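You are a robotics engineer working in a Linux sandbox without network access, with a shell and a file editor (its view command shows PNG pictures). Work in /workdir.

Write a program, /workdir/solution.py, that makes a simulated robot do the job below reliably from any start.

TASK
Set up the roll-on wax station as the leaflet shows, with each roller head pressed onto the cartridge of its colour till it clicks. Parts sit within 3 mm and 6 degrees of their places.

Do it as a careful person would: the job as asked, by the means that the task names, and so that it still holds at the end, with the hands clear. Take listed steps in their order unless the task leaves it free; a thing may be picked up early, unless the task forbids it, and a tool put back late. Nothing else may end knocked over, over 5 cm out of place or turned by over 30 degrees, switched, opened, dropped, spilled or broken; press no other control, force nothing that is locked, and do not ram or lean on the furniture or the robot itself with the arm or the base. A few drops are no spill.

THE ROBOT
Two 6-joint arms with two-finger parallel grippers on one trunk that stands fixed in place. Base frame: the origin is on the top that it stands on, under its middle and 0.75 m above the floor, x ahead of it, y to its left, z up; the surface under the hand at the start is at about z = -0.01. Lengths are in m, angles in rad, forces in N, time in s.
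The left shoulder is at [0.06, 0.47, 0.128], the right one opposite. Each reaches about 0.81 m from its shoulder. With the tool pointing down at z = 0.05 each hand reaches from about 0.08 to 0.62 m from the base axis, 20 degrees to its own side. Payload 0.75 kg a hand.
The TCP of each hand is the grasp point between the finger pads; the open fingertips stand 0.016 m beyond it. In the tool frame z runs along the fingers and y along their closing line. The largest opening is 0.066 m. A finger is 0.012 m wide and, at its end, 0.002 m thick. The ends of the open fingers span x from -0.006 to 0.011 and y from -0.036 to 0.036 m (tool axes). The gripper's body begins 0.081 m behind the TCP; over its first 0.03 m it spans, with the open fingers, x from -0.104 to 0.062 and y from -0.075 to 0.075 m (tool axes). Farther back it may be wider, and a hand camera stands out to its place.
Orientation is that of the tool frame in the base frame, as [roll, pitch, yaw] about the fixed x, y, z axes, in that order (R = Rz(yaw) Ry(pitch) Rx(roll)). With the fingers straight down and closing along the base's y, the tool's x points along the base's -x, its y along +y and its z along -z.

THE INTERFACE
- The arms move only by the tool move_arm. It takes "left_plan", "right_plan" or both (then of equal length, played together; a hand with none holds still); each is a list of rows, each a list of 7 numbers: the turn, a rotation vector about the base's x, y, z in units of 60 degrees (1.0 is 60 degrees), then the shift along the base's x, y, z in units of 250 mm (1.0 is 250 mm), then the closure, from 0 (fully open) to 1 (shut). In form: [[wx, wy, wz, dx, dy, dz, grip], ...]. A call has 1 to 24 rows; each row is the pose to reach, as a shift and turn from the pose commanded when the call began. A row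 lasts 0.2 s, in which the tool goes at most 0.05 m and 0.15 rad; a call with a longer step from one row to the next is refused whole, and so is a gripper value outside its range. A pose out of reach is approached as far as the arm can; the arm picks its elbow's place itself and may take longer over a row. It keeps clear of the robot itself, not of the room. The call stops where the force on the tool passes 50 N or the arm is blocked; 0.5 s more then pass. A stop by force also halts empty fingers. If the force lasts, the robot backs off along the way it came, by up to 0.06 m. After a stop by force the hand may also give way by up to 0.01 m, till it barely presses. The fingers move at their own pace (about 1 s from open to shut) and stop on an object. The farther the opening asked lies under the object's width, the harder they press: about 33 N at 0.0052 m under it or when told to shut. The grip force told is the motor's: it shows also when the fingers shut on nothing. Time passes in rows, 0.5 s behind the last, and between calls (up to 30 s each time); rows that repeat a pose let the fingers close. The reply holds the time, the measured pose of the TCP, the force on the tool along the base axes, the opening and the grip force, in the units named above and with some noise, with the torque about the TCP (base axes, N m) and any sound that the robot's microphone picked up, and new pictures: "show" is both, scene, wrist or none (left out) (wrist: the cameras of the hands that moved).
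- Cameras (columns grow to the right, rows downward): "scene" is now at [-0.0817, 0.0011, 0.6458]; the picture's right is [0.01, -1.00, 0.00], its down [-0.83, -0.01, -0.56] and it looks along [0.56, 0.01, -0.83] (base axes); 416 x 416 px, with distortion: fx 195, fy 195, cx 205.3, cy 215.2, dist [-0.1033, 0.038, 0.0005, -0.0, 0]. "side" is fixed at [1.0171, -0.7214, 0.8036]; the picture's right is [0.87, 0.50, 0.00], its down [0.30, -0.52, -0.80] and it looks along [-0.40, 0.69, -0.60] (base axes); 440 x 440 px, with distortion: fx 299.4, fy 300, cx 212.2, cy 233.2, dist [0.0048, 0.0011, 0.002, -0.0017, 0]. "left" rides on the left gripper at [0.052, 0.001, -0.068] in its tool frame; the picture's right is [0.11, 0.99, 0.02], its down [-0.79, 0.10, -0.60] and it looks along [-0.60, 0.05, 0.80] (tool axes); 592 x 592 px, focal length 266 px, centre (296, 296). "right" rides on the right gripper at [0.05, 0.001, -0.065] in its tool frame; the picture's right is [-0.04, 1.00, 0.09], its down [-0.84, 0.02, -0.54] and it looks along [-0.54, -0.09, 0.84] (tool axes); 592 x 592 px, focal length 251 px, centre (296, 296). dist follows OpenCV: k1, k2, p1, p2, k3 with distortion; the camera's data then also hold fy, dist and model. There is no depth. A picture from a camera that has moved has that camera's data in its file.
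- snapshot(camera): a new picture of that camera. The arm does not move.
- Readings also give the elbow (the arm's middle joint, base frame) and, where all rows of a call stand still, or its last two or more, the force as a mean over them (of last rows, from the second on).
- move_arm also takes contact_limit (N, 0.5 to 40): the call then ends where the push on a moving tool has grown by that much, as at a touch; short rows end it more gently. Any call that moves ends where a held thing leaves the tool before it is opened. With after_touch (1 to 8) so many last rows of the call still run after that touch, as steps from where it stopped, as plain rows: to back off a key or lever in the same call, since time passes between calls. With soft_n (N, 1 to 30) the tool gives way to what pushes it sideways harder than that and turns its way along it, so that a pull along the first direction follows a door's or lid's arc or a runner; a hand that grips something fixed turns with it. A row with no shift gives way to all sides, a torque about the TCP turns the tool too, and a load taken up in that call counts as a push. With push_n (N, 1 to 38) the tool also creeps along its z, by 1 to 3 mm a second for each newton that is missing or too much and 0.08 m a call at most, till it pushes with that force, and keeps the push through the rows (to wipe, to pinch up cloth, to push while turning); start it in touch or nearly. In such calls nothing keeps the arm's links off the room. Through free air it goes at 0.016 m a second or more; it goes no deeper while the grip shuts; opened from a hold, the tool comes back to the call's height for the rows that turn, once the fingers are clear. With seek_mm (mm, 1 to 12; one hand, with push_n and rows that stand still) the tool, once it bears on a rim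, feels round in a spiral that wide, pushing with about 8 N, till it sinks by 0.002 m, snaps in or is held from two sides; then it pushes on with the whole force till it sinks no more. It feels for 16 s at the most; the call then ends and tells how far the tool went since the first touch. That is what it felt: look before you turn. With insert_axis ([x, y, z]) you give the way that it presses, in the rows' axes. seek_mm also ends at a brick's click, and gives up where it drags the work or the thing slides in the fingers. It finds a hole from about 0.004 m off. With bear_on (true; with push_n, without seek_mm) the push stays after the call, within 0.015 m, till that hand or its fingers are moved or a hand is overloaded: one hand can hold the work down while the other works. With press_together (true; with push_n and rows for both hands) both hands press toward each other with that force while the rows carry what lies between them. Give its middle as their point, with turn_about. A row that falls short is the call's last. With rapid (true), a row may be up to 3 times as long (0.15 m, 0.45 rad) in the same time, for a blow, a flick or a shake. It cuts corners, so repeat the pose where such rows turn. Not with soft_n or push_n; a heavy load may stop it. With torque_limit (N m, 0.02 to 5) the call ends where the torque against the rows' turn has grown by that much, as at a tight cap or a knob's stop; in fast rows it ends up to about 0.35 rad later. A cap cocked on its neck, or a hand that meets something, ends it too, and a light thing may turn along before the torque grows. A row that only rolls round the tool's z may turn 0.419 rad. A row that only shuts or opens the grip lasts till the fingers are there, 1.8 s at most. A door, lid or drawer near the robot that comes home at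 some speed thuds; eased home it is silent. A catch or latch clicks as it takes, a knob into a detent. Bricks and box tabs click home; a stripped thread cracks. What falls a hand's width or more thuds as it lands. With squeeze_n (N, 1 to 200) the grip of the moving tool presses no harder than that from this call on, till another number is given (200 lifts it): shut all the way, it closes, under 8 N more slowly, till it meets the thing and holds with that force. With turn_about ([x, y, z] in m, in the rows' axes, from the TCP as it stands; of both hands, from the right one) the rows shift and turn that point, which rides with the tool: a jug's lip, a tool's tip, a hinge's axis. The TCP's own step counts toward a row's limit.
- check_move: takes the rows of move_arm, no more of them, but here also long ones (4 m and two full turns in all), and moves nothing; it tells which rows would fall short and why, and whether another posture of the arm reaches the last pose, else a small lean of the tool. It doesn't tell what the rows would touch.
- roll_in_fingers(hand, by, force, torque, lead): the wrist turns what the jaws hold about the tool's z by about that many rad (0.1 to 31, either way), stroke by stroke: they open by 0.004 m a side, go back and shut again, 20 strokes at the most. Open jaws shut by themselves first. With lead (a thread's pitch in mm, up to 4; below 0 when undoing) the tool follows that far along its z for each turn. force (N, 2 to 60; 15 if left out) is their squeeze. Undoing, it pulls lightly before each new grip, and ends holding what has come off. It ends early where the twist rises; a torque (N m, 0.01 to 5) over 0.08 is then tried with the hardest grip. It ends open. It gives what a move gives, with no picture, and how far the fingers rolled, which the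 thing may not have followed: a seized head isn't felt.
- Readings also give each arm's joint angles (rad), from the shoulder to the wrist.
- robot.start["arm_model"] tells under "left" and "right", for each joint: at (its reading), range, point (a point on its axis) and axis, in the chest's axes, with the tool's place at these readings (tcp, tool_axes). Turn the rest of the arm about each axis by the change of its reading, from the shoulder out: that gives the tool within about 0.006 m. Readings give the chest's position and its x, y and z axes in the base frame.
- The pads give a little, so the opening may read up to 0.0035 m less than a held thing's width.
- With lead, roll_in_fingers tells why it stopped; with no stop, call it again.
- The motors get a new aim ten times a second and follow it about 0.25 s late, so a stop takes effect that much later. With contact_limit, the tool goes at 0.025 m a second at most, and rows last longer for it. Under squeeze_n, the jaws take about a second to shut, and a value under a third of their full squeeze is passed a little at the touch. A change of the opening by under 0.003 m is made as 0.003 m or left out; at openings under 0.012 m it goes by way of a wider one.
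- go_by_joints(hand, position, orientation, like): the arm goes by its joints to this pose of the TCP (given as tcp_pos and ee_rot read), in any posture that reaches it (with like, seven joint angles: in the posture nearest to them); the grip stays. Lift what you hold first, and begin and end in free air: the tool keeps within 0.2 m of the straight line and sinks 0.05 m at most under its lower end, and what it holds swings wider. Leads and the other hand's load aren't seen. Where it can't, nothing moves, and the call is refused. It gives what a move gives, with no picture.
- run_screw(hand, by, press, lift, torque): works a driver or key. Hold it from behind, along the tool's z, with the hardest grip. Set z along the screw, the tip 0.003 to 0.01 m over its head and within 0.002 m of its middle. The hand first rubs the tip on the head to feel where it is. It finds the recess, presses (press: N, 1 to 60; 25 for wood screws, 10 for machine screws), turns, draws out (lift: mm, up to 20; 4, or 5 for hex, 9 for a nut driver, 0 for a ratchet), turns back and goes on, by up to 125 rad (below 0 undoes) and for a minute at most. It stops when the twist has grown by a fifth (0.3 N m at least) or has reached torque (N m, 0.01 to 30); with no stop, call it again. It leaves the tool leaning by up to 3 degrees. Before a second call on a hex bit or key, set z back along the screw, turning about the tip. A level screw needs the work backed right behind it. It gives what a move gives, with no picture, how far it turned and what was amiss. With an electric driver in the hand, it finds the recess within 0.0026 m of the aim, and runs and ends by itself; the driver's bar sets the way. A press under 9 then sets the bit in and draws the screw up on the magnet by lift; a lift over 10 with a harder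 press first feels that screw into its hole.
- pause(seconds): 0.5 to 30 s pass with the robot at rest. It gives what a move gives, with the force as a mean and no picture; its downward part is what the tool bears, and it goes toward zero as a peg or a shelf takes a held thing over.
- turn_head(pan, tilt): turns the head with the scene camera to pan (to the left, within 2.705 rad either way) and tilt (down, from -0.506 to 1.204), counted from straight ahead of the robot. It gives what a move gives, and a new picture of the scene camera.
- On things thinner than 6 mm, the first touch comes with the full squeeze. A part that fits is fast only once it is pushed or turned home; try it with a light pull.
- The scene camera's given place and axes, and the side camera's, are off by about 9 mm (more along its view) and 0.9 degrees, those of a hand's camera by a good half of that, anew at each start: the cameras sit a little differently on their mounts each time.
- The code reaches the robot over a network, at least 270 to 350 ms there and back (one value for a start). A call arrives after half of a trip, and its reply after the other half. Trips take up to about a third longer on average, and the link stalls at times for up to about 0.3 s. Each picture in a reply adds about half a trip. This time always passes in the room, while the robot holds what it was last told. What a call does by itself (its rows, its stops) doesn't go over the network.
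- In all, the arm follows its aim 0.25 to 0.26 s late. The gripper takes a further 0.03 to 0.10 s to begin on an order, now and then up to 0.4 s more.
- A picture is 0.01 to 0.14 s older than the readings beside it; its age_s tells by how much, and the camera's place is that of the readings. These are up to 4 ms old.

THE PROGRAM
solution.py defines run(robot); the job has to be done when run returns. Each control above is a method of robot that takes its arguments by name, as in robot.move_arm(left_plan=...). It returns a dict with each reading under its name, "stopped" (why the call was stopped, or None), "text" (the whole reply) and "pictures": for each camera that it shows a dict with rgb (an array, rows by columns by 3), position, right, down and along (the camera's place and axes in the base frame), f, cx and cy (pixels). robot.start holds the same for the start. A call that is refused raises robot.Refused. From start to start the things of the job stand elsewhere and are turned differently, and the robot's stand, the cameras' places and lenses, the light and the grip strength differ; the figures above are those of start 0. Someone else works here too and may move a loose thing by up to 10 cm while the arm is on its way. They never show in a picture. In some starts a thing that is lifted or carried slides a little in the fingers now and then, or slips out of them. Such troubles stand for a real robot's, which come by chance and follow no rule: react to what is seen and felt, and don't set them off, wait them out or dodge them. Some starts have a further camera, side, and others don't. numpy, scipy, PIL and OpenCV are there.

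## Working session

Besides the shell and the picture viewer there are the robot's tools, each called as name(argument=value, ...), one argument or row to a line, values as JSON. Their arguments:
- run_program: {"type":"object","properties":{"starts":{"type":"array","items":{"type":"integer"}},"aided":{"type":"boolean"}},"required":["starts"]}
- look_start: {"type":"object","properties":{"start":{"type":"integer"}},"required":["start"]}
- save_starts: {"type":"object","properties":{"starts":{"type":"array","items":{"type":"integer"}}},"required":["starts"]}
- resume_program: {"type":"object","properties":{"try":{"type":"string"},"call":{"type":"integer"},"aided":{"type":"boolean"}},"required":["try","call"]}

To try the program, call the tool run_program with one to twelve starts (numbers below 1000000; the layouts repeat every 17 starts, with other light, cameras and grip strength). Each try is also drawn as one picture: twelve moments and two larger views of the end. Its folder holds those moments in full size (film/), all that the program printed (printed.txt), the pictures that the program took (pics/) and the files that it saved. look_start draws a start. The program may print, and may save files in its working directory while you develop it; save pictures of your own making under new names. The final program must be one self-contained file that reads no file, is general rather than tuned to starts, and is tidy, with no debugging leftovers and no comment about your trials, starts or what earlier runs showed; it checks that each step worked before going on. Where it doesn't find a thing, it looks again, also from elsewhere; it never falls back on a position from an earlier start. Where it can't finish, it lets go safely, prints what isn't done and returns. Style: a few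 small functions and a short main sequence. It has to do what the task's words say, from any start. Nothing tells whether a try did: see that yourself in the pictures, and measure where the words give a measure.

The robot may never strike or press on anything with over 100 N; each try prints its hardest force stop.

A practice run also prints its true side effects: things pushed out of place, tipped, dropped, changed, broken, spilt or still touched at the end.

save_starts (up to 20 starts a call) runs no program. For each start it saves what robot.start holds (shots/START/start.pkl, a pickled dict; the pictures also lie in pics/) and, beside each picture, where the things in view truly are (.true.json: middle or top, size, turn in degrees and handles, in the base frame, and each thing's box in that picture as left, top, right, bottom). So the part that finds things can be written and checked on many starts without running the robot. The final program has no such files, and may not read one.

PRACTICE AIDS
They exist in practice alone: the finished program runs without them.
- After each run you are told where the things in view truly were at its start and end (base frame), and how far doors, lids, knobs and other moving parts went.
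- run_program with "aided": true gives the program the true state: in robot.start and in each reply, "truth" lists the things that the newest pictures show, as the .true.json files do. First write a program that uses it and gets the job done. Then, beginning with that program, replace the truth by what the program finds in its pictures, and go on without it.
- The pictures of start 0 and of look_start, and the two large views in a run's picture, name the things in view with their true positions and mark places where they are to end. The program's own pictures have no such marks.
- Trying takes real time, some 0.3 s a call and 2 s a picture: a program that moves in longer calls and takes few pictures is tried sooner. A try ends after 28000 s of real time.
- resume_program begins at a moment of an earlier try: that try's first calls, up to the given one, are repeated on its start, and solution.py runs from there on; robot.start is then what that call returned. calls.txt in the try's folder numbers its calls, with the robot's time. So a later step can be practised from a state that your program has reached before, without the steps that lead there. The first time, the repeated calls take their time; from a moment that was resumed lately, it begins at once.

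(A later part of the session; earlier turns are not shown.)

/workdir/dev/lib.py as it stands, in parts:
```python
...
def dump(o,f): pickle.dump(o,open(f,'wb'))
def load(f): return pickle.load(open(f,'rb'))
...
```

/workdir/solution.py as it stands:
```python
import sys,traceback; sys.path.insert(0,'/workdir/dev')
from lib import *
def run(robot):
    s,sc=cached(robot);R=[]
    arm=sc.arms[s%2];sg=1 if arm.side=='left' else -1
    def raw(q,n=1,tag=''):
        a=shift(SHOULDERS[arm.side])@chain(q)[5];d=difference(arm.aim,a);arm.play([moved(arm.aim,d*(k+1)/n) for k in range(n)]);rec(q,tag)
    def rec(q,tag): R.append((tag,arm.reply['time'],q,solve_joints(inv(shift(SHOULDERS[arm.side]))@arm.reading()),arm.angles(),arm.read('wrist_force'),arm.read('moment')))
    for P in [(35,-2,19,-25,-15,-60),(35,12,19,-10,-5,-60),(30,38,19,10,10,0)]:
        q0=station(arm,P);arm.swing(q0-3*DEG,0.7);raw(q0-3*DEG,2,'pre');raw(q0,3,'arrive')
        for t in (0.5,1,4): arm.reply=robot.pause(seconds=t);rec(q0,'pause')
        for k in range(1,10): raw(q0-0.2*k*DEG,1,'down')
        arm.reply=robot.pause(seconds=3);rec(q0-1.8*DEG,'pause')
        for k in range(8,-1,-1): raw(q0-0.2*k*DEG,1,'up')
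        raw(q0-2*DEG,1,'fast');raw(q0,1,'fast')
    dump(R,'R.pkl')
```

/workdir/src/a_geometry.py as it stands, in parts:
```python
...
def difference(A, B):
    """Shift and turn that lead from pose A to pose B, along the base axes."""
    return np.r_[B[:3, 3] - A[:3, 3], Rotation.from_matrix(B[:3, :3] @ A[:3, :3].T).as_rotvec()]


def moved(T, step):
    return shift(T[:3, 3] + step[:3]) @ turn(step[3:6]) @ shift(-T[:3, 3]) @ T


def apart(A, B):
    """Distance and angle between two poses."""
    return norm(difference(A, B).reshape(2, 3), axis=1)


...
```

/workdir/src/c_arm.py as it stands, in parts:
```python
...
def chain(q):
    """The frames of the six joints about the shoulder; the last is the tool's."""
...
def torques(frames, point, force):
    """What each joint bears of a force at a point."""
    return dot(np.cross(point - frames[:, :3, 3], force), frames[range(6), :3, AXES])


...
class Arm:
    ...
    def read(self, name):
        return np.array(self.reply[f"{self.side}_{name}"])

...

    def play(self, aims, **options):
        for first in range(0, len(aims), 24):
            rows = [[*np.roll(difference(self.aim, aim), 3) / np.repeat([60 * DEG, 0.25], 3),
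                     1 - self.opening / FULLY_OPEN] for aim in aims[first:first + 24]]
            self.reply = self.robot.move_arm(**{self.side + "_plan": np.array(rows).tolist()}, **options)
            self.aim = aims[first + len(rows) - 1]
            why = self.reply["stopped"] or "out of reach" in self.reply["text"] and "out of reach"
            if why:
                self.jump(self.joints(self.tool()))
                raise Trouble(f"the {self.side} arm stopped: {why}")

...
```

run_program(
  starts=[1,2,7],
)

```text
start 1: the program crashed; ended at 49 s after 31 calls; force stops 0; side effects: none; picture: runs/010_start1/film.png
truly, at the start (base frame, m): wax strip carton middle [0.265, 0.322, 0.051], turned 95.0 degrees; roll-on warmer middle [0.448, 0.442, 0.044], turned 30.0 degrees; honey wax cartridge middle [0.481, -0.145, 0.056], turned 64.0 degrees; roller cover middle [0.308, 0.227, 0.03], turned 55.0 degrees; roll-on warmer middle [0.456, 0.341, 0.051], turned -30.0 degrees; rose wax cartridge middle [0.492, -0.293, 0.056], turned 21.0 degrees; roller cover middle [0.197, 0.383, 0.03], turned -100.0 degrees; roll-on warmer middle [0.423, 0.234, 0.051], turned -81.0 degrees; aloe wax cartridge middle [0.598, -0.335, 0.007], turned -58.0 degrees; roller cover middle [0.256, -0.009, 0.03], turned 120.0 degrees; wide roller head middle [0.336, -0.332, 0.019], turned 85.0 degrees; medium roller head middle [0.326, -0.268, 0.019], turned 95.0 degrees; narrow roller head middle [0.327, -0.191, 0.019], turned 99.0 degrees; wax warmer dock middle [0.351, -0.002, 0.023], turned -85.0 degrees; wax kit board middle [0.351, -0.002, 0.006], turned -85.0 degrees; wax station leaflet middle [0.62, 0.01, 0.128], turned -86.0 degrees
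truly, at the end (base frame, m): wax strip carton middle [0.265, 0.322, 0.051], turned 95.0 degrees; roll-on warmer middle [0.448, 0.442, 0.044], turned 30.0 degrees; honey wax cartridge middle [0.481, -0.145, 0.056], turned 64.0 degrees; roller cover middle [0.308, 0.227, 0.03], turned 55.0 degrees; roll-on warmer middle [0.456, 0.341, 0.051], turned -30.0 degrees; rose wax cartridge middle [0.492, -0.293, 0.056], turned 21.0 degrees; roller cover middle [0.197, 0.383, 0.03], turned -100.0 degrees; roll-on warmer middle [0.423, 0.234, 0.051], turned -81.0 degrees; aloe wax cartridge middle [0.598, -0.335, 0.007], turned -58.0 degrees; roller cover middle [0.256, -0.009, 0.03], turned 120.0 degrees; wide roller head middle [0.336, -0.332, 0.019], turned 85.0 degrees; medium roller head middle [0.326, -0.268, 0.019], turned 95.0 degrees; narrow roller head middle [0.327, -0.191, 0.019], turned 99.0 degrees; wax warmer dock middle [0.351, -0.002, 0.023], turned -85.0 degrees; wax kit board middle [0.351, -0.002, 0.006], turned -85.0 degrees; wax station leaflet middle [0.62, 0.01, 0.128], turned -86.0 degrees
Traceback (most recent call last):
  File "solution.py", line 10, in run
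    q0=station(arm,P);arm.swing(q0-3*DEG,0.7);raw(q0-3*DEG,2,'pre');raw(q0,3,'arrive')
                      ~~~~~~~~~^^^^^^^^^^^^^^
  File "/workdir/src/c_arm.py", line 132, in swing
    self.follow(lambda s: start + np.outer(s, q - start), speed)
    ~~~~~~~~~~~^^^^^^^^^^^^^^^^^^^^^^^^^^^^^^^^^^^^^^^^^^^^^^^^^
  File "/workdir/src/c_arm.py", line 128, in follow
    self.play(aims + aims[-1:])
    ~~~~~~~~~^^^^^^^^^^^^^^^^^^
  File "/workdir/src/c_arm.py", line 110, in play
    self.reply = self.robot.move_arm(**{self.side + "_plan": np.array(rows).tolist()}, **options)
                 ~~~~~~~~~~~~~~~~~~~^^^^^^^^^^^^^^^^^^^^^^^^^^^^^^^^^^^^^^^^^^^^^^^^^^^^^^^^^^^^^
Refused: row 1 steps farther than a row can; nothing moved

start 2: the program crashed; ended at 51 s after 31 calls; force stops 0; side effects: none; picture: runs/010_start2/film.png
truly, at the start (base frame, m): wax strip carton middle [0.259, 0.255, 0.05], turned 94.0 degrees; roll-on warmer middle [0.319, 0.373, 0.042], turned -162.0 degrees; honey wax cartridge middle [0.396, -0.481, 0.047], turned -168.0 degrees; roller cover middle [0.288, 0.159, 0.03], turned 94.0 degrees; roll-on warmer middle [0.417, 0.381, 0.042], turned -33.0 degrees; rose wax cartridge middle [0.437, -0.18, 0.055], turned -29.0 degrees; roller cover middle [0.224, 0.155, 0.03], turned -86.0 degrees; roll-on warmer middle [0.439, 0.102, 0.05], turned -91.0 degrees; aloe wax cartridge middle [0.512, -0.356, 0.047], turned 114.0 degrees; roller cover middle [0.136, 0.0, 0.022], turned -19.0 degrees; wide roller head middle [0.313, -0.325, 0.019], turned 86.0 degrees; medium roller head middle [0.237, -0.495, 0.007], turned 158.0 degrees; narrow roller head middle [0.299, -0.239, 0.019], turned 87.0 degrees; wax warmer dock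 middle [0.335, -0.06, 0.022], turned -86.0 degrees; wax kit board middle [0.335, -0.06, 0.006], turned -86.0 degrees; wax station leaflet middle [0.605, -0.09, 0.129], turned -88.0 degrees
truly, at the end (base frame, m): wax strip carton middle [0.259, 0.255, 0.05], turned 94.0 degrees; roll-on warmer middle [0.319, 0.373, 0.042], turned -162.0 degrees; honey wax cartridge middle [0.396, -0.481, 0.047], turned -168.0 degrees; roller cover middle [0.288, 0.159, 0.03], turned 94.0 degrees; roll-on warmer middle [0.417, 0.381, 0.042], turned -33.0 degrees; rose wax cartridge middle [0.437, -0.18, 0.055], turned -29.0 degrees; roller cover middle [0.224, 0.155, 0.03], turned -86.0 degrees; roll-on warmer middle [0.439, 0.102, 0.05], turned -91.0 degrees; aloe wax cartridge middle [0.512, -0.356, 0.047], turned 114.0 degrees; roller cover middle [0.136, 0.0, 0.022], turned -19.0 degrees; wide roller head middle [0.313, -0.325, 0.019], turned 86.0 degrees; medium roller head middle [0.237, -0.495, 0.007], turned 158.0 degrees; narrow roller head middle [0.299, -0.239, 0.019], turned 87.0 degrees; wax warmer dock middle [0.335, -0.06, 0.022], turned -86.0 degrees; wax kit board middle [0.335, -0.06, 0.006], turned -86.0 degrees; wax station leaflet middle [0.605, -0.09, 0.129], turned -88.0 degrees
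Traceback (most recent call last):
  File "solution.py", line 10, in run
    q0=station(arm,P);arm.swing(q0-3*DEG,0.7);raw(q0-3*DEG,2,'pre');raw(q0,3,'arrive')
                      ~~~~~~~~~^^^^^^^^^^^^^^
  File "/workdir/src/c_arm.py", line 132, in swing
    self.follow(lambda s: start + np.outer(s, q - start), speed)
    ~~~~~~~~~~~^^^^^^^^^^^^^^^^^^^^^^^^^^^^^^^^^^^^^^^^^^^^^^^^^
  File "/workdir/src/c_arm.py", line 128, in follow
    self.play(aims + aims[-1:])
    ~~~~~~~~~^^^^^^^^^^^^^^^^^^
  File "/workdir/src/c_arm.py", line 110, in play
    self.reply = self.robot.move_arm(**{self.side + "_plan": np.array(rows).tolist()}, **options)
                 ~~~~~~~~~~~~~~~~~~~^^^^^^^^^^^^^^^^^^^^^^^^^^^^^^^^^^^^^^^^^^^^^^^^^^^^^^^^^^^^^
Refused: row 1 steps farther than a row can; nothing moved

start 7: the program crashed; ended at 50 s after 31 calls; force stops 0; side effects: none; picture: runs/010_start7/film.png
truly, at the start (base frame, m): wax strip carton middle [0.324, 0.302, 0.05], turned 88.0 degrees; roll-on warmer middle [0.528, 0.253, 0.05], turned 101.0 degrees; honey wax cartridge middle [0.492, -0.431, 0.055], turned 95.0 degrees; roller cover middle [0.361, 0.189, 0.029], turned -91.0 degrees; roll-on warmer middle [0.446, 0.278, 0.05], turned 57.0 degrees; rose wax cartridge middle [0.485, -0.229, 0.055], turned -127.0 degrees; roller cover middle [0.262, 0.355, 0.029], turned -14.0 degrees; roll-on warmer middle [0.514, 0.05, 0.05], turned 87.0 degrees; aloe wax cartridge middle [0.492, -0.356, 0.055], turned -145.0 degrees; roller cover middle [0.147, 0.062, 0.021], turned -171.0 degrees; wide roller head middle [0.317, -0.306, 0.017], turned 88.0 degrees; medium roller head middle [0.322, -0.231, 0.017], turned -87.0 degrees; narrow roller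 head middle [0.323, -0.381, 0.017], turned -108.0 degrees; wax warmer dock middle [0.374, -0.038, 0.021], turned -92.0 degrees; wax kit board middle [0.374, -0.038, 0.004], turned -92.0 degrees; wax station leaflet middle [0.643, -0.046, 0.126], turned -92.0 degrees
truly, at the end (base frame, m): wax strip carton middle [0.324, 0.302, 0.05], turned 88.0 degrees; roll-on warmer middle [0.528, 0.253, 0.05], turned 101.0 degrees; honey wax cartridge middle [0.492, -0.431, 0.055], turned 95.0 degrees; roller cover middle [0.361, 0.189, 0.029], turned -91.0 degrees; roll-on warmer middle [0.446, 0.278, 0.05], turned 57.0 degrees; rose wax cartridge middle [0.485, -0.229, 0.055], turned -127.0 degrees; roller cover middle [0.262, 0.355, 0.029], turned -14.0 degrees; roll-on warmer middle [0.514, 0.05, 0.05], turned 87.0 degrees; aloe wax cartridge middle [0.492, -0.356, 0.055], turned -145.0 degrees; roller cover middle [0.147, 0.062, 0.021], turned -171.0 degrees; wide roller head middle [0.317, -0.306, 0.017], turned 88.0 degrees; medium roller head middle [0.322, -0.231, 0.017], turned -87.0 degrees; narrow roller head middle [0.323, -0.381, 0.017], turned -108.0 degrees; wax warmer dock middle [0.374, -0.038, 0.021], turned -92.0 degrees; wax kit board middle [0.374, -0.038, 0.004], turned -92.0 degrees; wax station leaflet middle [0.643, -0.046, 0.126], turned -92.0 degrees
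Traceback (most recent call last):
  File "solution.py", line 10, in run
    q0=station(arm,P);arm.swing(q0-3*DEG,0.7);raw(q0-3*DEG,2,'pre');raw(q0,3,'arrive')
                      ~~~~~~~~~^^^^^^^^^^^^^^
  File "/workdir/src/c_arm.py", line 132, in swing
    self.follow(lambda s: start + np.outer(s, q - start), speed)
    ~~~~~~~~~~~^^^^^^^^^^^^^^^^^^^^^^^^^^^^^^^^^^^^^^^^^^^^^^^^^
  File "/workdir/src/c_arm.py", line 128, in follow
    self.play(aims + aims[-1:])
    ~~~~~~~~~^^^^^^^^^^^^^^^^^^
  File "/workdir/src/c_arm.py", line 110, in play
    self.reply = self.robot.move_arm(**{self.side + "_plan": np.array(rows).tolist()}, **options)
                 ~~~~~~~~~~~~~~~~~~~^^^^^^^^^^^^^^^^^^^^^^^^^^^^^^^^^^^^^^^^^^^^^^^^^^^^^^^^^^^^^
Refused: row 1 steps farther than a row can; nothing moved
```

```bash
cd /workdir/dev && python3 -c "
from lib import *
R=load('/workdir/runs/010_start7/R.pkl')
for r in R[:26]: print(r[0].ljust(7),round(r[1],1),(r[2]-r[3])/DEG,r[5])
for s in (1,2,7):
  R=load(f'/workdir/runs/010_start{s}/R.pkl')
  for k in range(3):
    r=R[26*k:26*k+26];L=np.array([(x[2]-x[3])/DEG for x in r]);dn=L[12:15].mean(0);up=L[[1,2,3,22,23]].mean(0);q=r[1][3]
    print(s,k,'sag',(up+dn)/2,'model',lag(q,np.zeros(6))/DEG,'fr',(up-dn)/2,'model',(lag(q,np.ones(6))-lag(q,np.zeros(6)))[1]/DEG)
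"
```

```text
Traceback (most recent call last):
  File "<string>", line 3, in <module>
    R=load('/workdir/runs/010_start7/R.pkl')
  File "/workdir/dev/lib.py", line 8, in load
    def load(f): return pickle.load(open(f,'rb'))
                                    ~~~~^^^^^^^^
FileNotFoundError: [Errno 2] No such file or directory: '/workdir/runs/010_start7/R.pkl'
```

```bash
cd /workdir && ls runs/010_start7; head -c 600 runs/010_start7/calls.txt; python3 - <<'E'
s=open('/workdir/src/c_arm.py').read()
s=s.replace('''    def play(self, aims, **options):
        for first''','''    def play(self, poses, **options):
        aims = []
        for last, pose in zip([self.aim] + poses, poses):
            count = 1 + int(max(apart(last, pose) / [0.048, 0.145]))
            aims += [moved(last, difference(last, pose) * (i + 1) / count) for i in range(count)]
        for first''')
open('/workdir/src/c_arm.py','w').write(s)
s=open('/workdir/solution.py').read()
s=s.replace("    dump(R,'R.pkl')","        dump(R,'R.pkl');arm.goal=q0")
open('/workdir/solution.py','w').write(s)
E
```

```text
calls.txt
film
film.png
pics
printed.txt
solution.py
1 2.0 s go_by_joints
2 4.8 s go_by_joints
3 10.4 s move_arm
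4 12.9 s move_arm
5 14.1 s move_arm
6 15.6 s move_arm
7 17.0 s pause
8 18.8 s pause
9 23.7 s pause
10 24.7 s move_arm
11 25.8 s move_arm
12 26.9 s move_arm
13 28.0 s move_arm
14 29.3 s move_arm
15 30.3 s move_arm
16 31.4 s move_arm
17 32.5 s move_arm
18 33.5 s move_arm
19 37.4 s pause
20 38.4 s move_arm
21 39.4 s move_arm
22 40.5 s move_arm
23 41.6 s move_arm
24 42.7 s move_arm
25 43.9 s move_arm
26 45.0 s move_arm
27 46.0 s move_arm
28 47.1 s move_arm
29 48.2 s move_arm
30 49.2 s move_arm
```

run_program(
  starts=[2,7],
)

```text
start 2: the program ran to its end; ended at 130 s after 84 calls; force stops 0; side effects: none; picture: runs/011_start2/film.png
truly, at the start (base frame, m): wax strip carton middle [0.259, 0.255, 0.05], turned 94.0 degrees; roll-on warmer middle [0.319, 0.373, 0.042], turned -162.0 degrees; honey wax cartridge middle [0.396, -0.481, 0.047], turned -168.0 degrees; roller cover middle [0.288, 0.159, 0.03], turned 94.0 degrees; roll-on warmer middle [0.417, 0.381, 0.042], turned -33.0 degrees; rose wax cartridge middle [0.437, -0.18, 0.055], turned -29.0 degrees; roller cover middle [0.224, 0.155, 0.03], turned -86.0 degrees; roll-on warmer middle [0.439, 0.102, 0.05], turned -91.0 degrees; aloe wax cartridge middle [0.512, -0.356, 0.047], turned 114.0 degrees; roller cover middle [0.136, 0.0, 0.022], turned -19.0 degrees; wide roller head middle [0.313, -0.325, 0.019], turned 86.0 degrees; medium roller head middle [0.237, -0.495, 0.007], turned 158.0 degrees; narrow roller head middle [0.299, -0.239, 0.019], turned 87.0 degrees; wax warmer dock middle [0.335, -0.06, 0.022], turned -86.0 degrees; wax kit board middle [0.335, -0.06, 0.006], turned -86.0 degrees; wax station leaflet middle [0.605, -0.09, 0.129], turned -88.0 degrees
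truly, at the end (base frame, m): wax strip carton middle [0.259, 0.255, 0.05], turned 94.0 degrees; roll-on warmer middle [0.319, 0.373, 0.042], turned -162.0 degrees; honey wax cartridge middle [0.396, -0.481, 0.047], turned -168.0 degrees; roller cover middle [0.288, 0.159, 0.03], turned 94.0 degrees; roll-on warmer middle [0.417, 0.381, 0.042], turned -33.0 degrees; rose wax cartridge middle [0.437, -0.18, 0.055], turned -29.0 degrees; roller cover middle [0.224, 0.155, 0.03], turned -86.0 degrees; roll-on warmer middle [0.439, 0.102, 0.05], turned -91.0 degrees; aloe wax cartridge middle [0.512, -0.356, 0.047], turned 114.0 degrees; roller cover middle [0.136, 0.0, 0.022], turned -19.0 degrees; wide roller head middle [0.313, -0.325, 0.019], turned 86.0 degrees; medium roller head middle [0.237, -0.495, 0.007], turned 158.0 degrees; narrow roller head middle [0.299, -0.239, 0.019], turned 87.0 degrees

start 7: the program ran to its end; ended at 129 s after 84 calls; force stops 0; side effects: none; picture: runs/011_start7/film.png
truly, at the start (base frame, m): wax strip carton middle [0.324, 0.302, 0.05], turned 88.0 degrees; roll-on warmer middle [0.528, 0.253, 0.05], turned 101.0 degrees; honey wax cartridge middle [0.492, -0.431, 0.055], turned 95.0 degrees; roller cover middle [0.361, 0.189, 0.029], turned -91.0 degrees; roll-on warmer middle [0.446, 0.278, 0.05], turned 57.0 degrees; rose wax cartridge middle [0.485, -0.229, 0.055], turned -127.0 degrees; roller cover middle [0.262, 0.355, 0.029], turned -14.0 degrees; roll-on warmer middle [0.514, 0.05, 0.05], turned 87.0 degrees; aloe wax cartridge middle [0.492, -0.356, 0.055], turned -145.0 degrees; roller cover middle [0.147, 0.062, 0.021], turned -171.0 degrees; wide roller head middle [0.317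, -0.306, 0.017], turned 88.0 degrees; medium roller head middle [0.322, -0.231, 0.017], turned -87.0 degrees; narrow roller head middle [0.323, -0.381, 0.017], turned -108.0 degrees; wax warmer dock middle [0.374, -0.038, 0.021], turned -92.0 degrees; wax kit board middle [0.374, -0.038, 0.004], turned -92.0 degrees; wax station leaflet middle [0.643, -0.046, 0.126], turned -92.0 degrees
truly, at the end (base frame, m): wax strip carton middle [0.324, 0.302, 0.05], turned 88.0 degrees; roll-on warmer middle [0.528, 0.253, 0.05], turned 101.0 degrees; honey wax cartridge middle [0.492, -0.431, 0.055], turned 95.0 degrees; roller cover middle [0.361, 0.189, 0.029], turned -91.0 degrees; roll-on warmer middle [0.446, 0.278, 0.05], turned 57.0 degrees; rose wax cartridge middle [0.485, -0.229, 0.055], turned -127.0 degrees; roller cover middle [0.262, 0.355, 0.029], turned -14.0 degrees; roll-on warmer middle [0.514, 0.05, 0.05], turned 87.0 degrees; aloe wax cartridge middle [0.492, -0.356, 0.055], turned -145.0 degrees; roller cover middle [0.147, 0.062, 0.021], turned -171.0 degrees; wide roller head middle [0.317, -0.306, 0.017], turned 88.0 degrees; medium roller head middle [0.322, -0.231, 0.017], turned -87.0 degrees; narrow roller head middle [0.323, -0.381, 0.017], turned -108.0 degrees; wax warmer dock middle [0.374, -0.038, 0.021], turned -92.0 degrees; wax kit board middle [0.374, -0.038, 0.004], turned -92.0 degrees
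```

```bash
cd /workdir/dev && python3 -c "
from lib import *
R=load('/workdir/runs/011_start7/R.pkl')
for r in R[:26]: print(r[0].ljust(7),round(r[1],1),(r[2]-r[3])/DEG,r[5])
for s in (2,7):
  R=load(f'/workdir/runs/011_start{s}/R.pkl')
  for k in range(3):
    r=R[26*k:26*k+26];L=np.array([(x[2]-x[3])/DEG for x in r]);dn=L[12:15].mean(0);up=L[[1,2,3,22,23]].mean(0);q=r[1][3]
    print(s,k,'sag',(up+dn)/2,'model',lag(q,np.zeros(6))/DEG,'fr',(up-dn)/2,'model',round((lag(q,np.ones(6))-lag(q,np.zeros(6)))[1]/DEG,2))
"
```

```text
pre     14.1 [ 0.19 -0.44 -0.07 -0.19 -0.2   0.27] [ 0.9 -1.2  1. ]
arrive  15.6 [ 0.3  -0.53  0.25  0.   -0.4   0.45] [0.4 1.2 1.3]
pause   17.0 [ 0.33 -0.55  0.11 -0.08 -0.37  0.41] [0.9 0.7 2.5]
pause   18.8 [ 0.33 -0.55  0.11 -0.08 -0.37  0.41] [0.  0.6 1.9]
pause   23.7 [ 0.33 -0.55  0.11 -0.08 -0.37  0.41] [0.5 0.2 1.8]
down    24.7 [ 0.16 -0.75 -0.11  0.05 -0.53  0.26] [ 0.5 -0.7  0.2]
down    25.8 [-0.08 -0.99 -0.24  0.01 -0.88 -0.05] [-2.4 -3.3 -1.3]
down    26.9 [-0.28 -1.2  -0.45 -0.13 -0.53 -0.19] [-1.7  0.  -0.7]
down    28.0 [-0.4  -1.34 -0.75 -0.11 -0.28 -0.15] [-0.4  0.7 -0.5]
down    29.3 [-0.44 -1.55 -0.92 -0.01  0.02 -0.29] [-0.8  0.6 -0.9]
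down    30.3 [-0.47 -1.73 -1.1   0.1  -0.13 -0.22] [-0.4 -1.4 -2. ]
down    31.4 [-0.45 -1.92 -0.51  0.08 -0.5  -0.34] [-0.1  1.  -1.4]
down    32.5 [-0.55 -1.99 -0.69  0.35 -0.42 -0.43] [ 0.5  1.4 -1.5]
down    33.5 [-0.39 -2.16 -0.77 -0.05 -0.53 -0.37] [ 0.6  0.9 -1.7]
pause   37.4 [-0.37 -2.12 -0.86 -0.06 -0.42 -0.35] [ 0.3  0.1 -1.2]
up      38.4 [-0.2  -1.94 -0.62  0.15 -0.13 -0.29] [ 0.9  1.6 -0.7]
up      39.4 [-0.   -1.77 -0.35  0.22 -0.09 -0.  ] [2.5 5.5 1.4]
up      40.5 [ 0.19 -1.51 -0.28  0.27 -0.12  0.13] [ 1.6  1.7 -0.8]
up      41.6 [ 0.31 -1.29 -0.21  0.16 -0.13 -0.  ] [2.  2.1 0.2]
up      42.7 [ 0.26 -1.04 -0.64  0.26  0.24  0.15] [1.9 2.4 1.4]
up      43.9 [ 0.35 -0.88 -0.6  -0.01 -0.02  0.02] [1.3 1.8 1.5]
up      45.0 [ 0.32 -0.72 -0.79  0.17  0.22  0.1 ] [2.  3.1 1.4]
up      46.0 [ 0.37 -0.56 -0.54  0.23 -0.13  0.1 ] [1.  1.1 1.3]
up      47.1 [ 0.34 -0.29 -0.67  0.01  0.27  0.22] [2.1 0.8 1.3]
fast    48.2 [-0.21 -1.76 -1.72 -0.31  0.12 -0.35] [ 0.6  0.2 -2.6]
fast    49.2 [-0.04 -0.3  -0.42  0.53  0.21 -0.14] [-0.4  0.4  1.7]
2 0 sag [-0.   -1.14 -0.79 -0.05 -0.14  0.06] model [ 0.   -1.23 -0.6   0.01 -0.19  0.  ] fr [ 0.41  0.69  0.32 -0.11  0.18  0.37] model 0.73
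2 1 sag [ 0.01 -1.04 -0.64 -0.15 -0.06  0.08] model [ 0.   -1.   -0.6  -0.03 -0.07  0.  ] fr [0.22 0.64 0.39 0.25 0.08 0.02] model 0.62
2 2 sag [ 0.   -0.63 -0.6  -0.05  0.12  0.07] model [ 0.   -0.57 -0.59  0.05  0.09  0.  ] fr [0.35 0.31 0.48 0.14 0.08 0.17] model 0.42
7 0 sag [-0.05 -1.29 -0.46  0.05 -0.33 -0.03] model [ 0.   -1.22 -0.6   0.   -0.19  0.  ] fr [ 0.39  0.8   0.31 -0.03  0.13  0.35] model 0.72
7 1 sag [-0.01 -1.   -0.61 -0.04 -0.02  0.01] model [ 0.   -0.99 -0.6   0.03 -0.07  0.  ] fr [0.32 0.62 0.4  0.13 0.15 0.19] model 0.62
7 2 sag [-0.02 -0.6  -0.57  0.    0.05  0.  ] model [ 0.   -0.57 -0.59 -0.05  0.09  0.  ] fr [0.38 0.36 0.54 0.15 0.12 0.21] model 0.42
```

```bash
cd /workdir/dev && python3 -c "
from lib import *
R=load('/workdir/runs/011_start2/R.pkl')
r=R[26:52];q0=r[1][2]
for x in r:
  F=chain(x[3]);tau=torques(F,F[5,:3,3],x[5])+F[range(6),:3,AXES]@x[6]
  print(x[0][:2],round((x[2]-q0)[0]/DEG,1),(x[3]-q0)/DEG,(x[4]-q0)[2:]/DEG,tau)
"
```

```text
pr -3.0 [-3.35 -2.82 -2.55 -2.53 -2.85 -3.43] [-2.56 -2.48 -2.85 -3.38] [-0.08 -0.25 -0.1  -0.05  0.05 -0.05]
ar 0.0 [-0.1   0.31  0.29 -0.14 -0.14 -0.03] [ 0.3  -0.19 -0.1   0.  ] [-0.27 -0.38 -0.59 -0.21 -0.29 -0.04]
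pa 0.0 [-0.08  0.36  0.27 -0.14 -0.06  0.1 ] [ 0.3  -0.08 -0.1   0.  ] [ 0.07 -0.83 -0.52 -0.08 -0.03 -0.06]
pa 0.0 [-0.08  0.36  0.27 -0.14 -0.06  0.1 ] [ 0.3  -0.08 -0.1   0.  ] [-0.43 -0.56 -0.5  -0.23 -0.13 -0.04]
pa 0.0 [-0.08  0.36  0.27 -0.14 -0.06  0.1 ] [ 0.3  -0.08 -0.1   0.  ] [-0.29 -0.3  -0.27 -0.18 -0.09 -0.06]
do -0.2 [-0.08  0.4   0.3  -0.1   0.04  0.03] [ 0.3  -0.08  0.08  0.  ] [ 0.07  0.02 -0.19 -0.01 -0.1   0.02]
do -0.4 [-0.07  0.33  0.39 -0.38 -0.22  0.07] [ 0.3  -0.31 -0.21  0.  ] [0.36 0.11 0.45 0.19 0.32 0.03]
do -0.6 [-0.19  0.42  0.29 -0.48 -0.37 -0.14] [ 0.3  -0.42 -0.44 -0.17] [0.14 0.33 0.43 0.16 0.21 0.06]
do -0.8 [-0.35  0.35  0.35 -0.61 -0.69 -0.37] [ 0.3  -0.59 -0.61 -0.4 ] [0.14 1.07 0.97 0.16 0.23 0.06]
do -1.0 [-0.45  0.34  0.28 -1.02 -0.84 -0.57] [ 0.13 -1.   -0.73 -0.46] [0.27 1.01 0.81 0.14 0.18 0.04]
do -1.2 [-0.85  0.37 -0.1  -0.91 -0.98 -0.95] [-0.1  -0.88 -1.01 -0.97] [ 0.15  0.44  0.08  0.12 -0.14  0.04]
do -1.4 [-1.07  0.16 -0.23 -0.93 -1.23 -1.27] [-0.27 -0.88 -1.13 -1.2 ] [ 0.51  0.9   0.4   0.3  -0.12  0.08]
do -1.6 [-1.29  0.08 -0.65 -1.27 -1.43 -1.51] [-0.56 -1.28 -1.53 -1.37] [0.11 0.7  0.53 0.11 0.08 0.03]
do -1.8 [-1.63 -0.14 -0.71 -1.36 -1.68 -1.93] [-0.79 -1.4  -1.64 -1.77] [0.49 0.83 0.6  0.3  0.08 0.03]
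pa -1.8 [-1.64 -0.12 -0.75 -1.36 -1.66 -1.94] [-0.79 -1.4  -1.64 -1.77] [-0.1   0.92  0.71  0.03  0.14  0.06]
up -1.6 [-1.65 -0.2  -0.79 -1.35 -1.54 -1.96] [-0.79 -1.4  -1.53 -1.77] [ 0.02  0.34  0.14 -0.03 -0.06 -0.  ]
up -1.4 [-1.64 -0.19 -0.79 -1.35 -1.37 -1.84] [-0.79 -1.28 -1.3  -1.77] [0.27 0.08 0.29 0.14 0.15 0.01]
up -1.2 [-1.67 -0.24 -0.52 -1.   -1.64 -1.96] [-0.56 -1.   -1.53 -1.89] [ 0.11 -0.32 -1.28 -0.04 -0.78 -0.07]
up -1.0 [-1.33 -0.16 -0.5  -1.04 -0.98 -1.52] [-0.5  -1.   -0.9  -1.49] [-0.38  0.15  0.02 -0.18 -0.09 -0.03]
up -0.8 [-1.13 -0.27 -0.39 -0.76 -0.95 -1.24] [-0.5  -0.82 -0.84 -1.2 ] [ 0.38 -0.07 -0.27  0.08 -0.2  -0.07]
up -0.6 [-0.92 -0.16 -0.43 -0.75 -0.49 -0.88] [-0.5  -0.82 -0.44 -0.86] [ 0.17 -0.58 -0.01  0.    0.22 -0.04]
up -0.4 [-0.74  0.01 -0.08 -0.52 -0.4  -0.7 ] [-0.1  -0.48 -0.32 -0.69] [-0.28 -0.43 -0.46 -0.19 -0.11 -0.06]
up -0.2 [-0.63  0.15 -0.03 -0.31 -0.22 -0.52] [ 0.01 -0.19 -0.21 -0.57] [ 0.27 -1.01 -1.05  0.05 -0.3  -0.05]
up 0.0 [-0.45  0.62  0.28  0.04  0.22 -0.37] [ 0.24  0.09  0.31 -0.4 ] [-0.05  0.52  0.6  -0.04  0.15 -0.03]
fa -2.0 [-1.67 -0.28 -1.37 -1.88 -1.43 -1.73] [-1.36 -1.91 -1.41 -1.66] [0.06 0.86 0.68 0.16 0.14 0.05]
fa 0.0 [-0.23  0.27  0.16 -0.08  0.13 -0.52] [ 0.13 -0.08  0.19 -0.46] [ 0.09 -0.62 -0.48 -0.05 -0.09 -0.06]
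```

```bash
cd /workdir/dev && python3 -c "
from lib import *
for s,k in ((2,1),(7,0)):
  R=load(f'/workdir/runs/011_start{s}/R.pkl')
  r=R[26*k:26*k+26];p=r[0][3].copy()
  for x in r[1:]:
    if x[0]=='pause': continue
    c=x[2]-lag(x[2],np.zeros(6));w=lag(x[2],np.ones(6))-lag(x[2],np.zeros(6));w[0]=0.35*DEG;p=np.clip(p,c-w,c+w)
    print(x[0][:2],difference(chain(p)[5],chain(x[3])[5])/U)
"
```

```text
ar [ 1.2   1.39 -0.3  -0.03 -0.01  0.  ]
do [ 1.    1.99 -1.2   0.22  0.14 -0.06]
do [ 0.81  1.96 -1.14  0.11  0.15 -0.07]
do [ 0.48  1.3  -1.3   0.18  0.14 -0.  ]
do [ 0.37  1.03 -1.06  0.12  0.   -0.03]
do [ 0.45  1.24 -0.87  0.01  0.17  0.09]
do [ 0.29  0.46 -0.12  0.12 -0.09  0.03]
do [ 0.56  0.84 -0.26  0.2  -0.21  0.12]
do [ 0.67 -0.33  0.13  0.02 -0.16  0.15]
do [-0.18 -0.52 -0.6   0.13 -0.15  0.22]
up [-0.48 -0.42  0.3   0.13 -0.15  0.22]
up [-0.91 -0.78  0.28  0.02 -0.02  0.13]
up [-0.3  -1.   -0.62 -0.09 -0.28  0.24]
up [-0.42  0.88 -1.73  0.23  0.22  0.23]
up [-0.04  0.89 -0.99  0.11 -0.01  0.15]
up [-0.41  0.39 -0.61  0.11  0.19  0.  ]
up [-0.59  0.52 -1.37  0.16  0.19  0.  ]
up [-0.76 -0.33 -0.02 -0.01  0.05 -0.05]
up [-1.1   0.69 -3.    0.57  0.34 -0.06]
fa [ 0.18 -0.63  1.45 -0.01  0.04 -0.01]
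fa [0.2  1.19 0.6  0.04 0.1  0.33]
ar [-0.44  0.69  1.67  0.03  0.01  0.17]
do [ 0.46 -0.21  0.47 -0.19 -0.15  0.15]
do [-0.31 -0.56  0.08 -0.39  0.08  0.08]
do [-0.12  0.52  0.45 -0.06  0.01  0.12]
do [-0.07  0.92  0.82  0.1  -0.14  0.18]
do [ 0.32  1.68  1.07  0.32 -0.32  0.11]
do [-0.23  0.74 -0.26 -0.03 -0.28  0.21]
do [ 0.33  1.43  3.39  0.22 -0.34  0.08]
do [-0.01  1.29  1.93 -0.01 -0.46  0.11]
do [ 0.18  0.71 -0.66 -0.13  0.04 -0.02]
up [ 0.28  1.11 -0.46  0.05  0.   -0.1 ]
up [ 0.63  1.25 -0.23  0.04 -0.11 -0.03]
up [ 0.33  0.75 -0.57 -0.06 -0.07 -0.07]
up [-0.03  0.41 -1.31 -0.07  0.14 -0.21]
up [-0.64 -0.2  -4.13 -0.29  0.08 -0.02]
up [-0.9  -0.8  -4.69 -0.34  0.49 -0.24]
up [-0.65 -0.88 -6.05 -0.46  0.31 -0.14]
up [-0.3  -1.5  -3.52 -0.45  0.24 -0.19]
up [-0.84 -0.61 -1.13  0.08  0.1  -0.06]
fa [ 0.19 -1.23 -2.17  0.09  0.2  -0.18]
fa [-2.34  1.09  0.37  0.06 -0.29  0.03]
```

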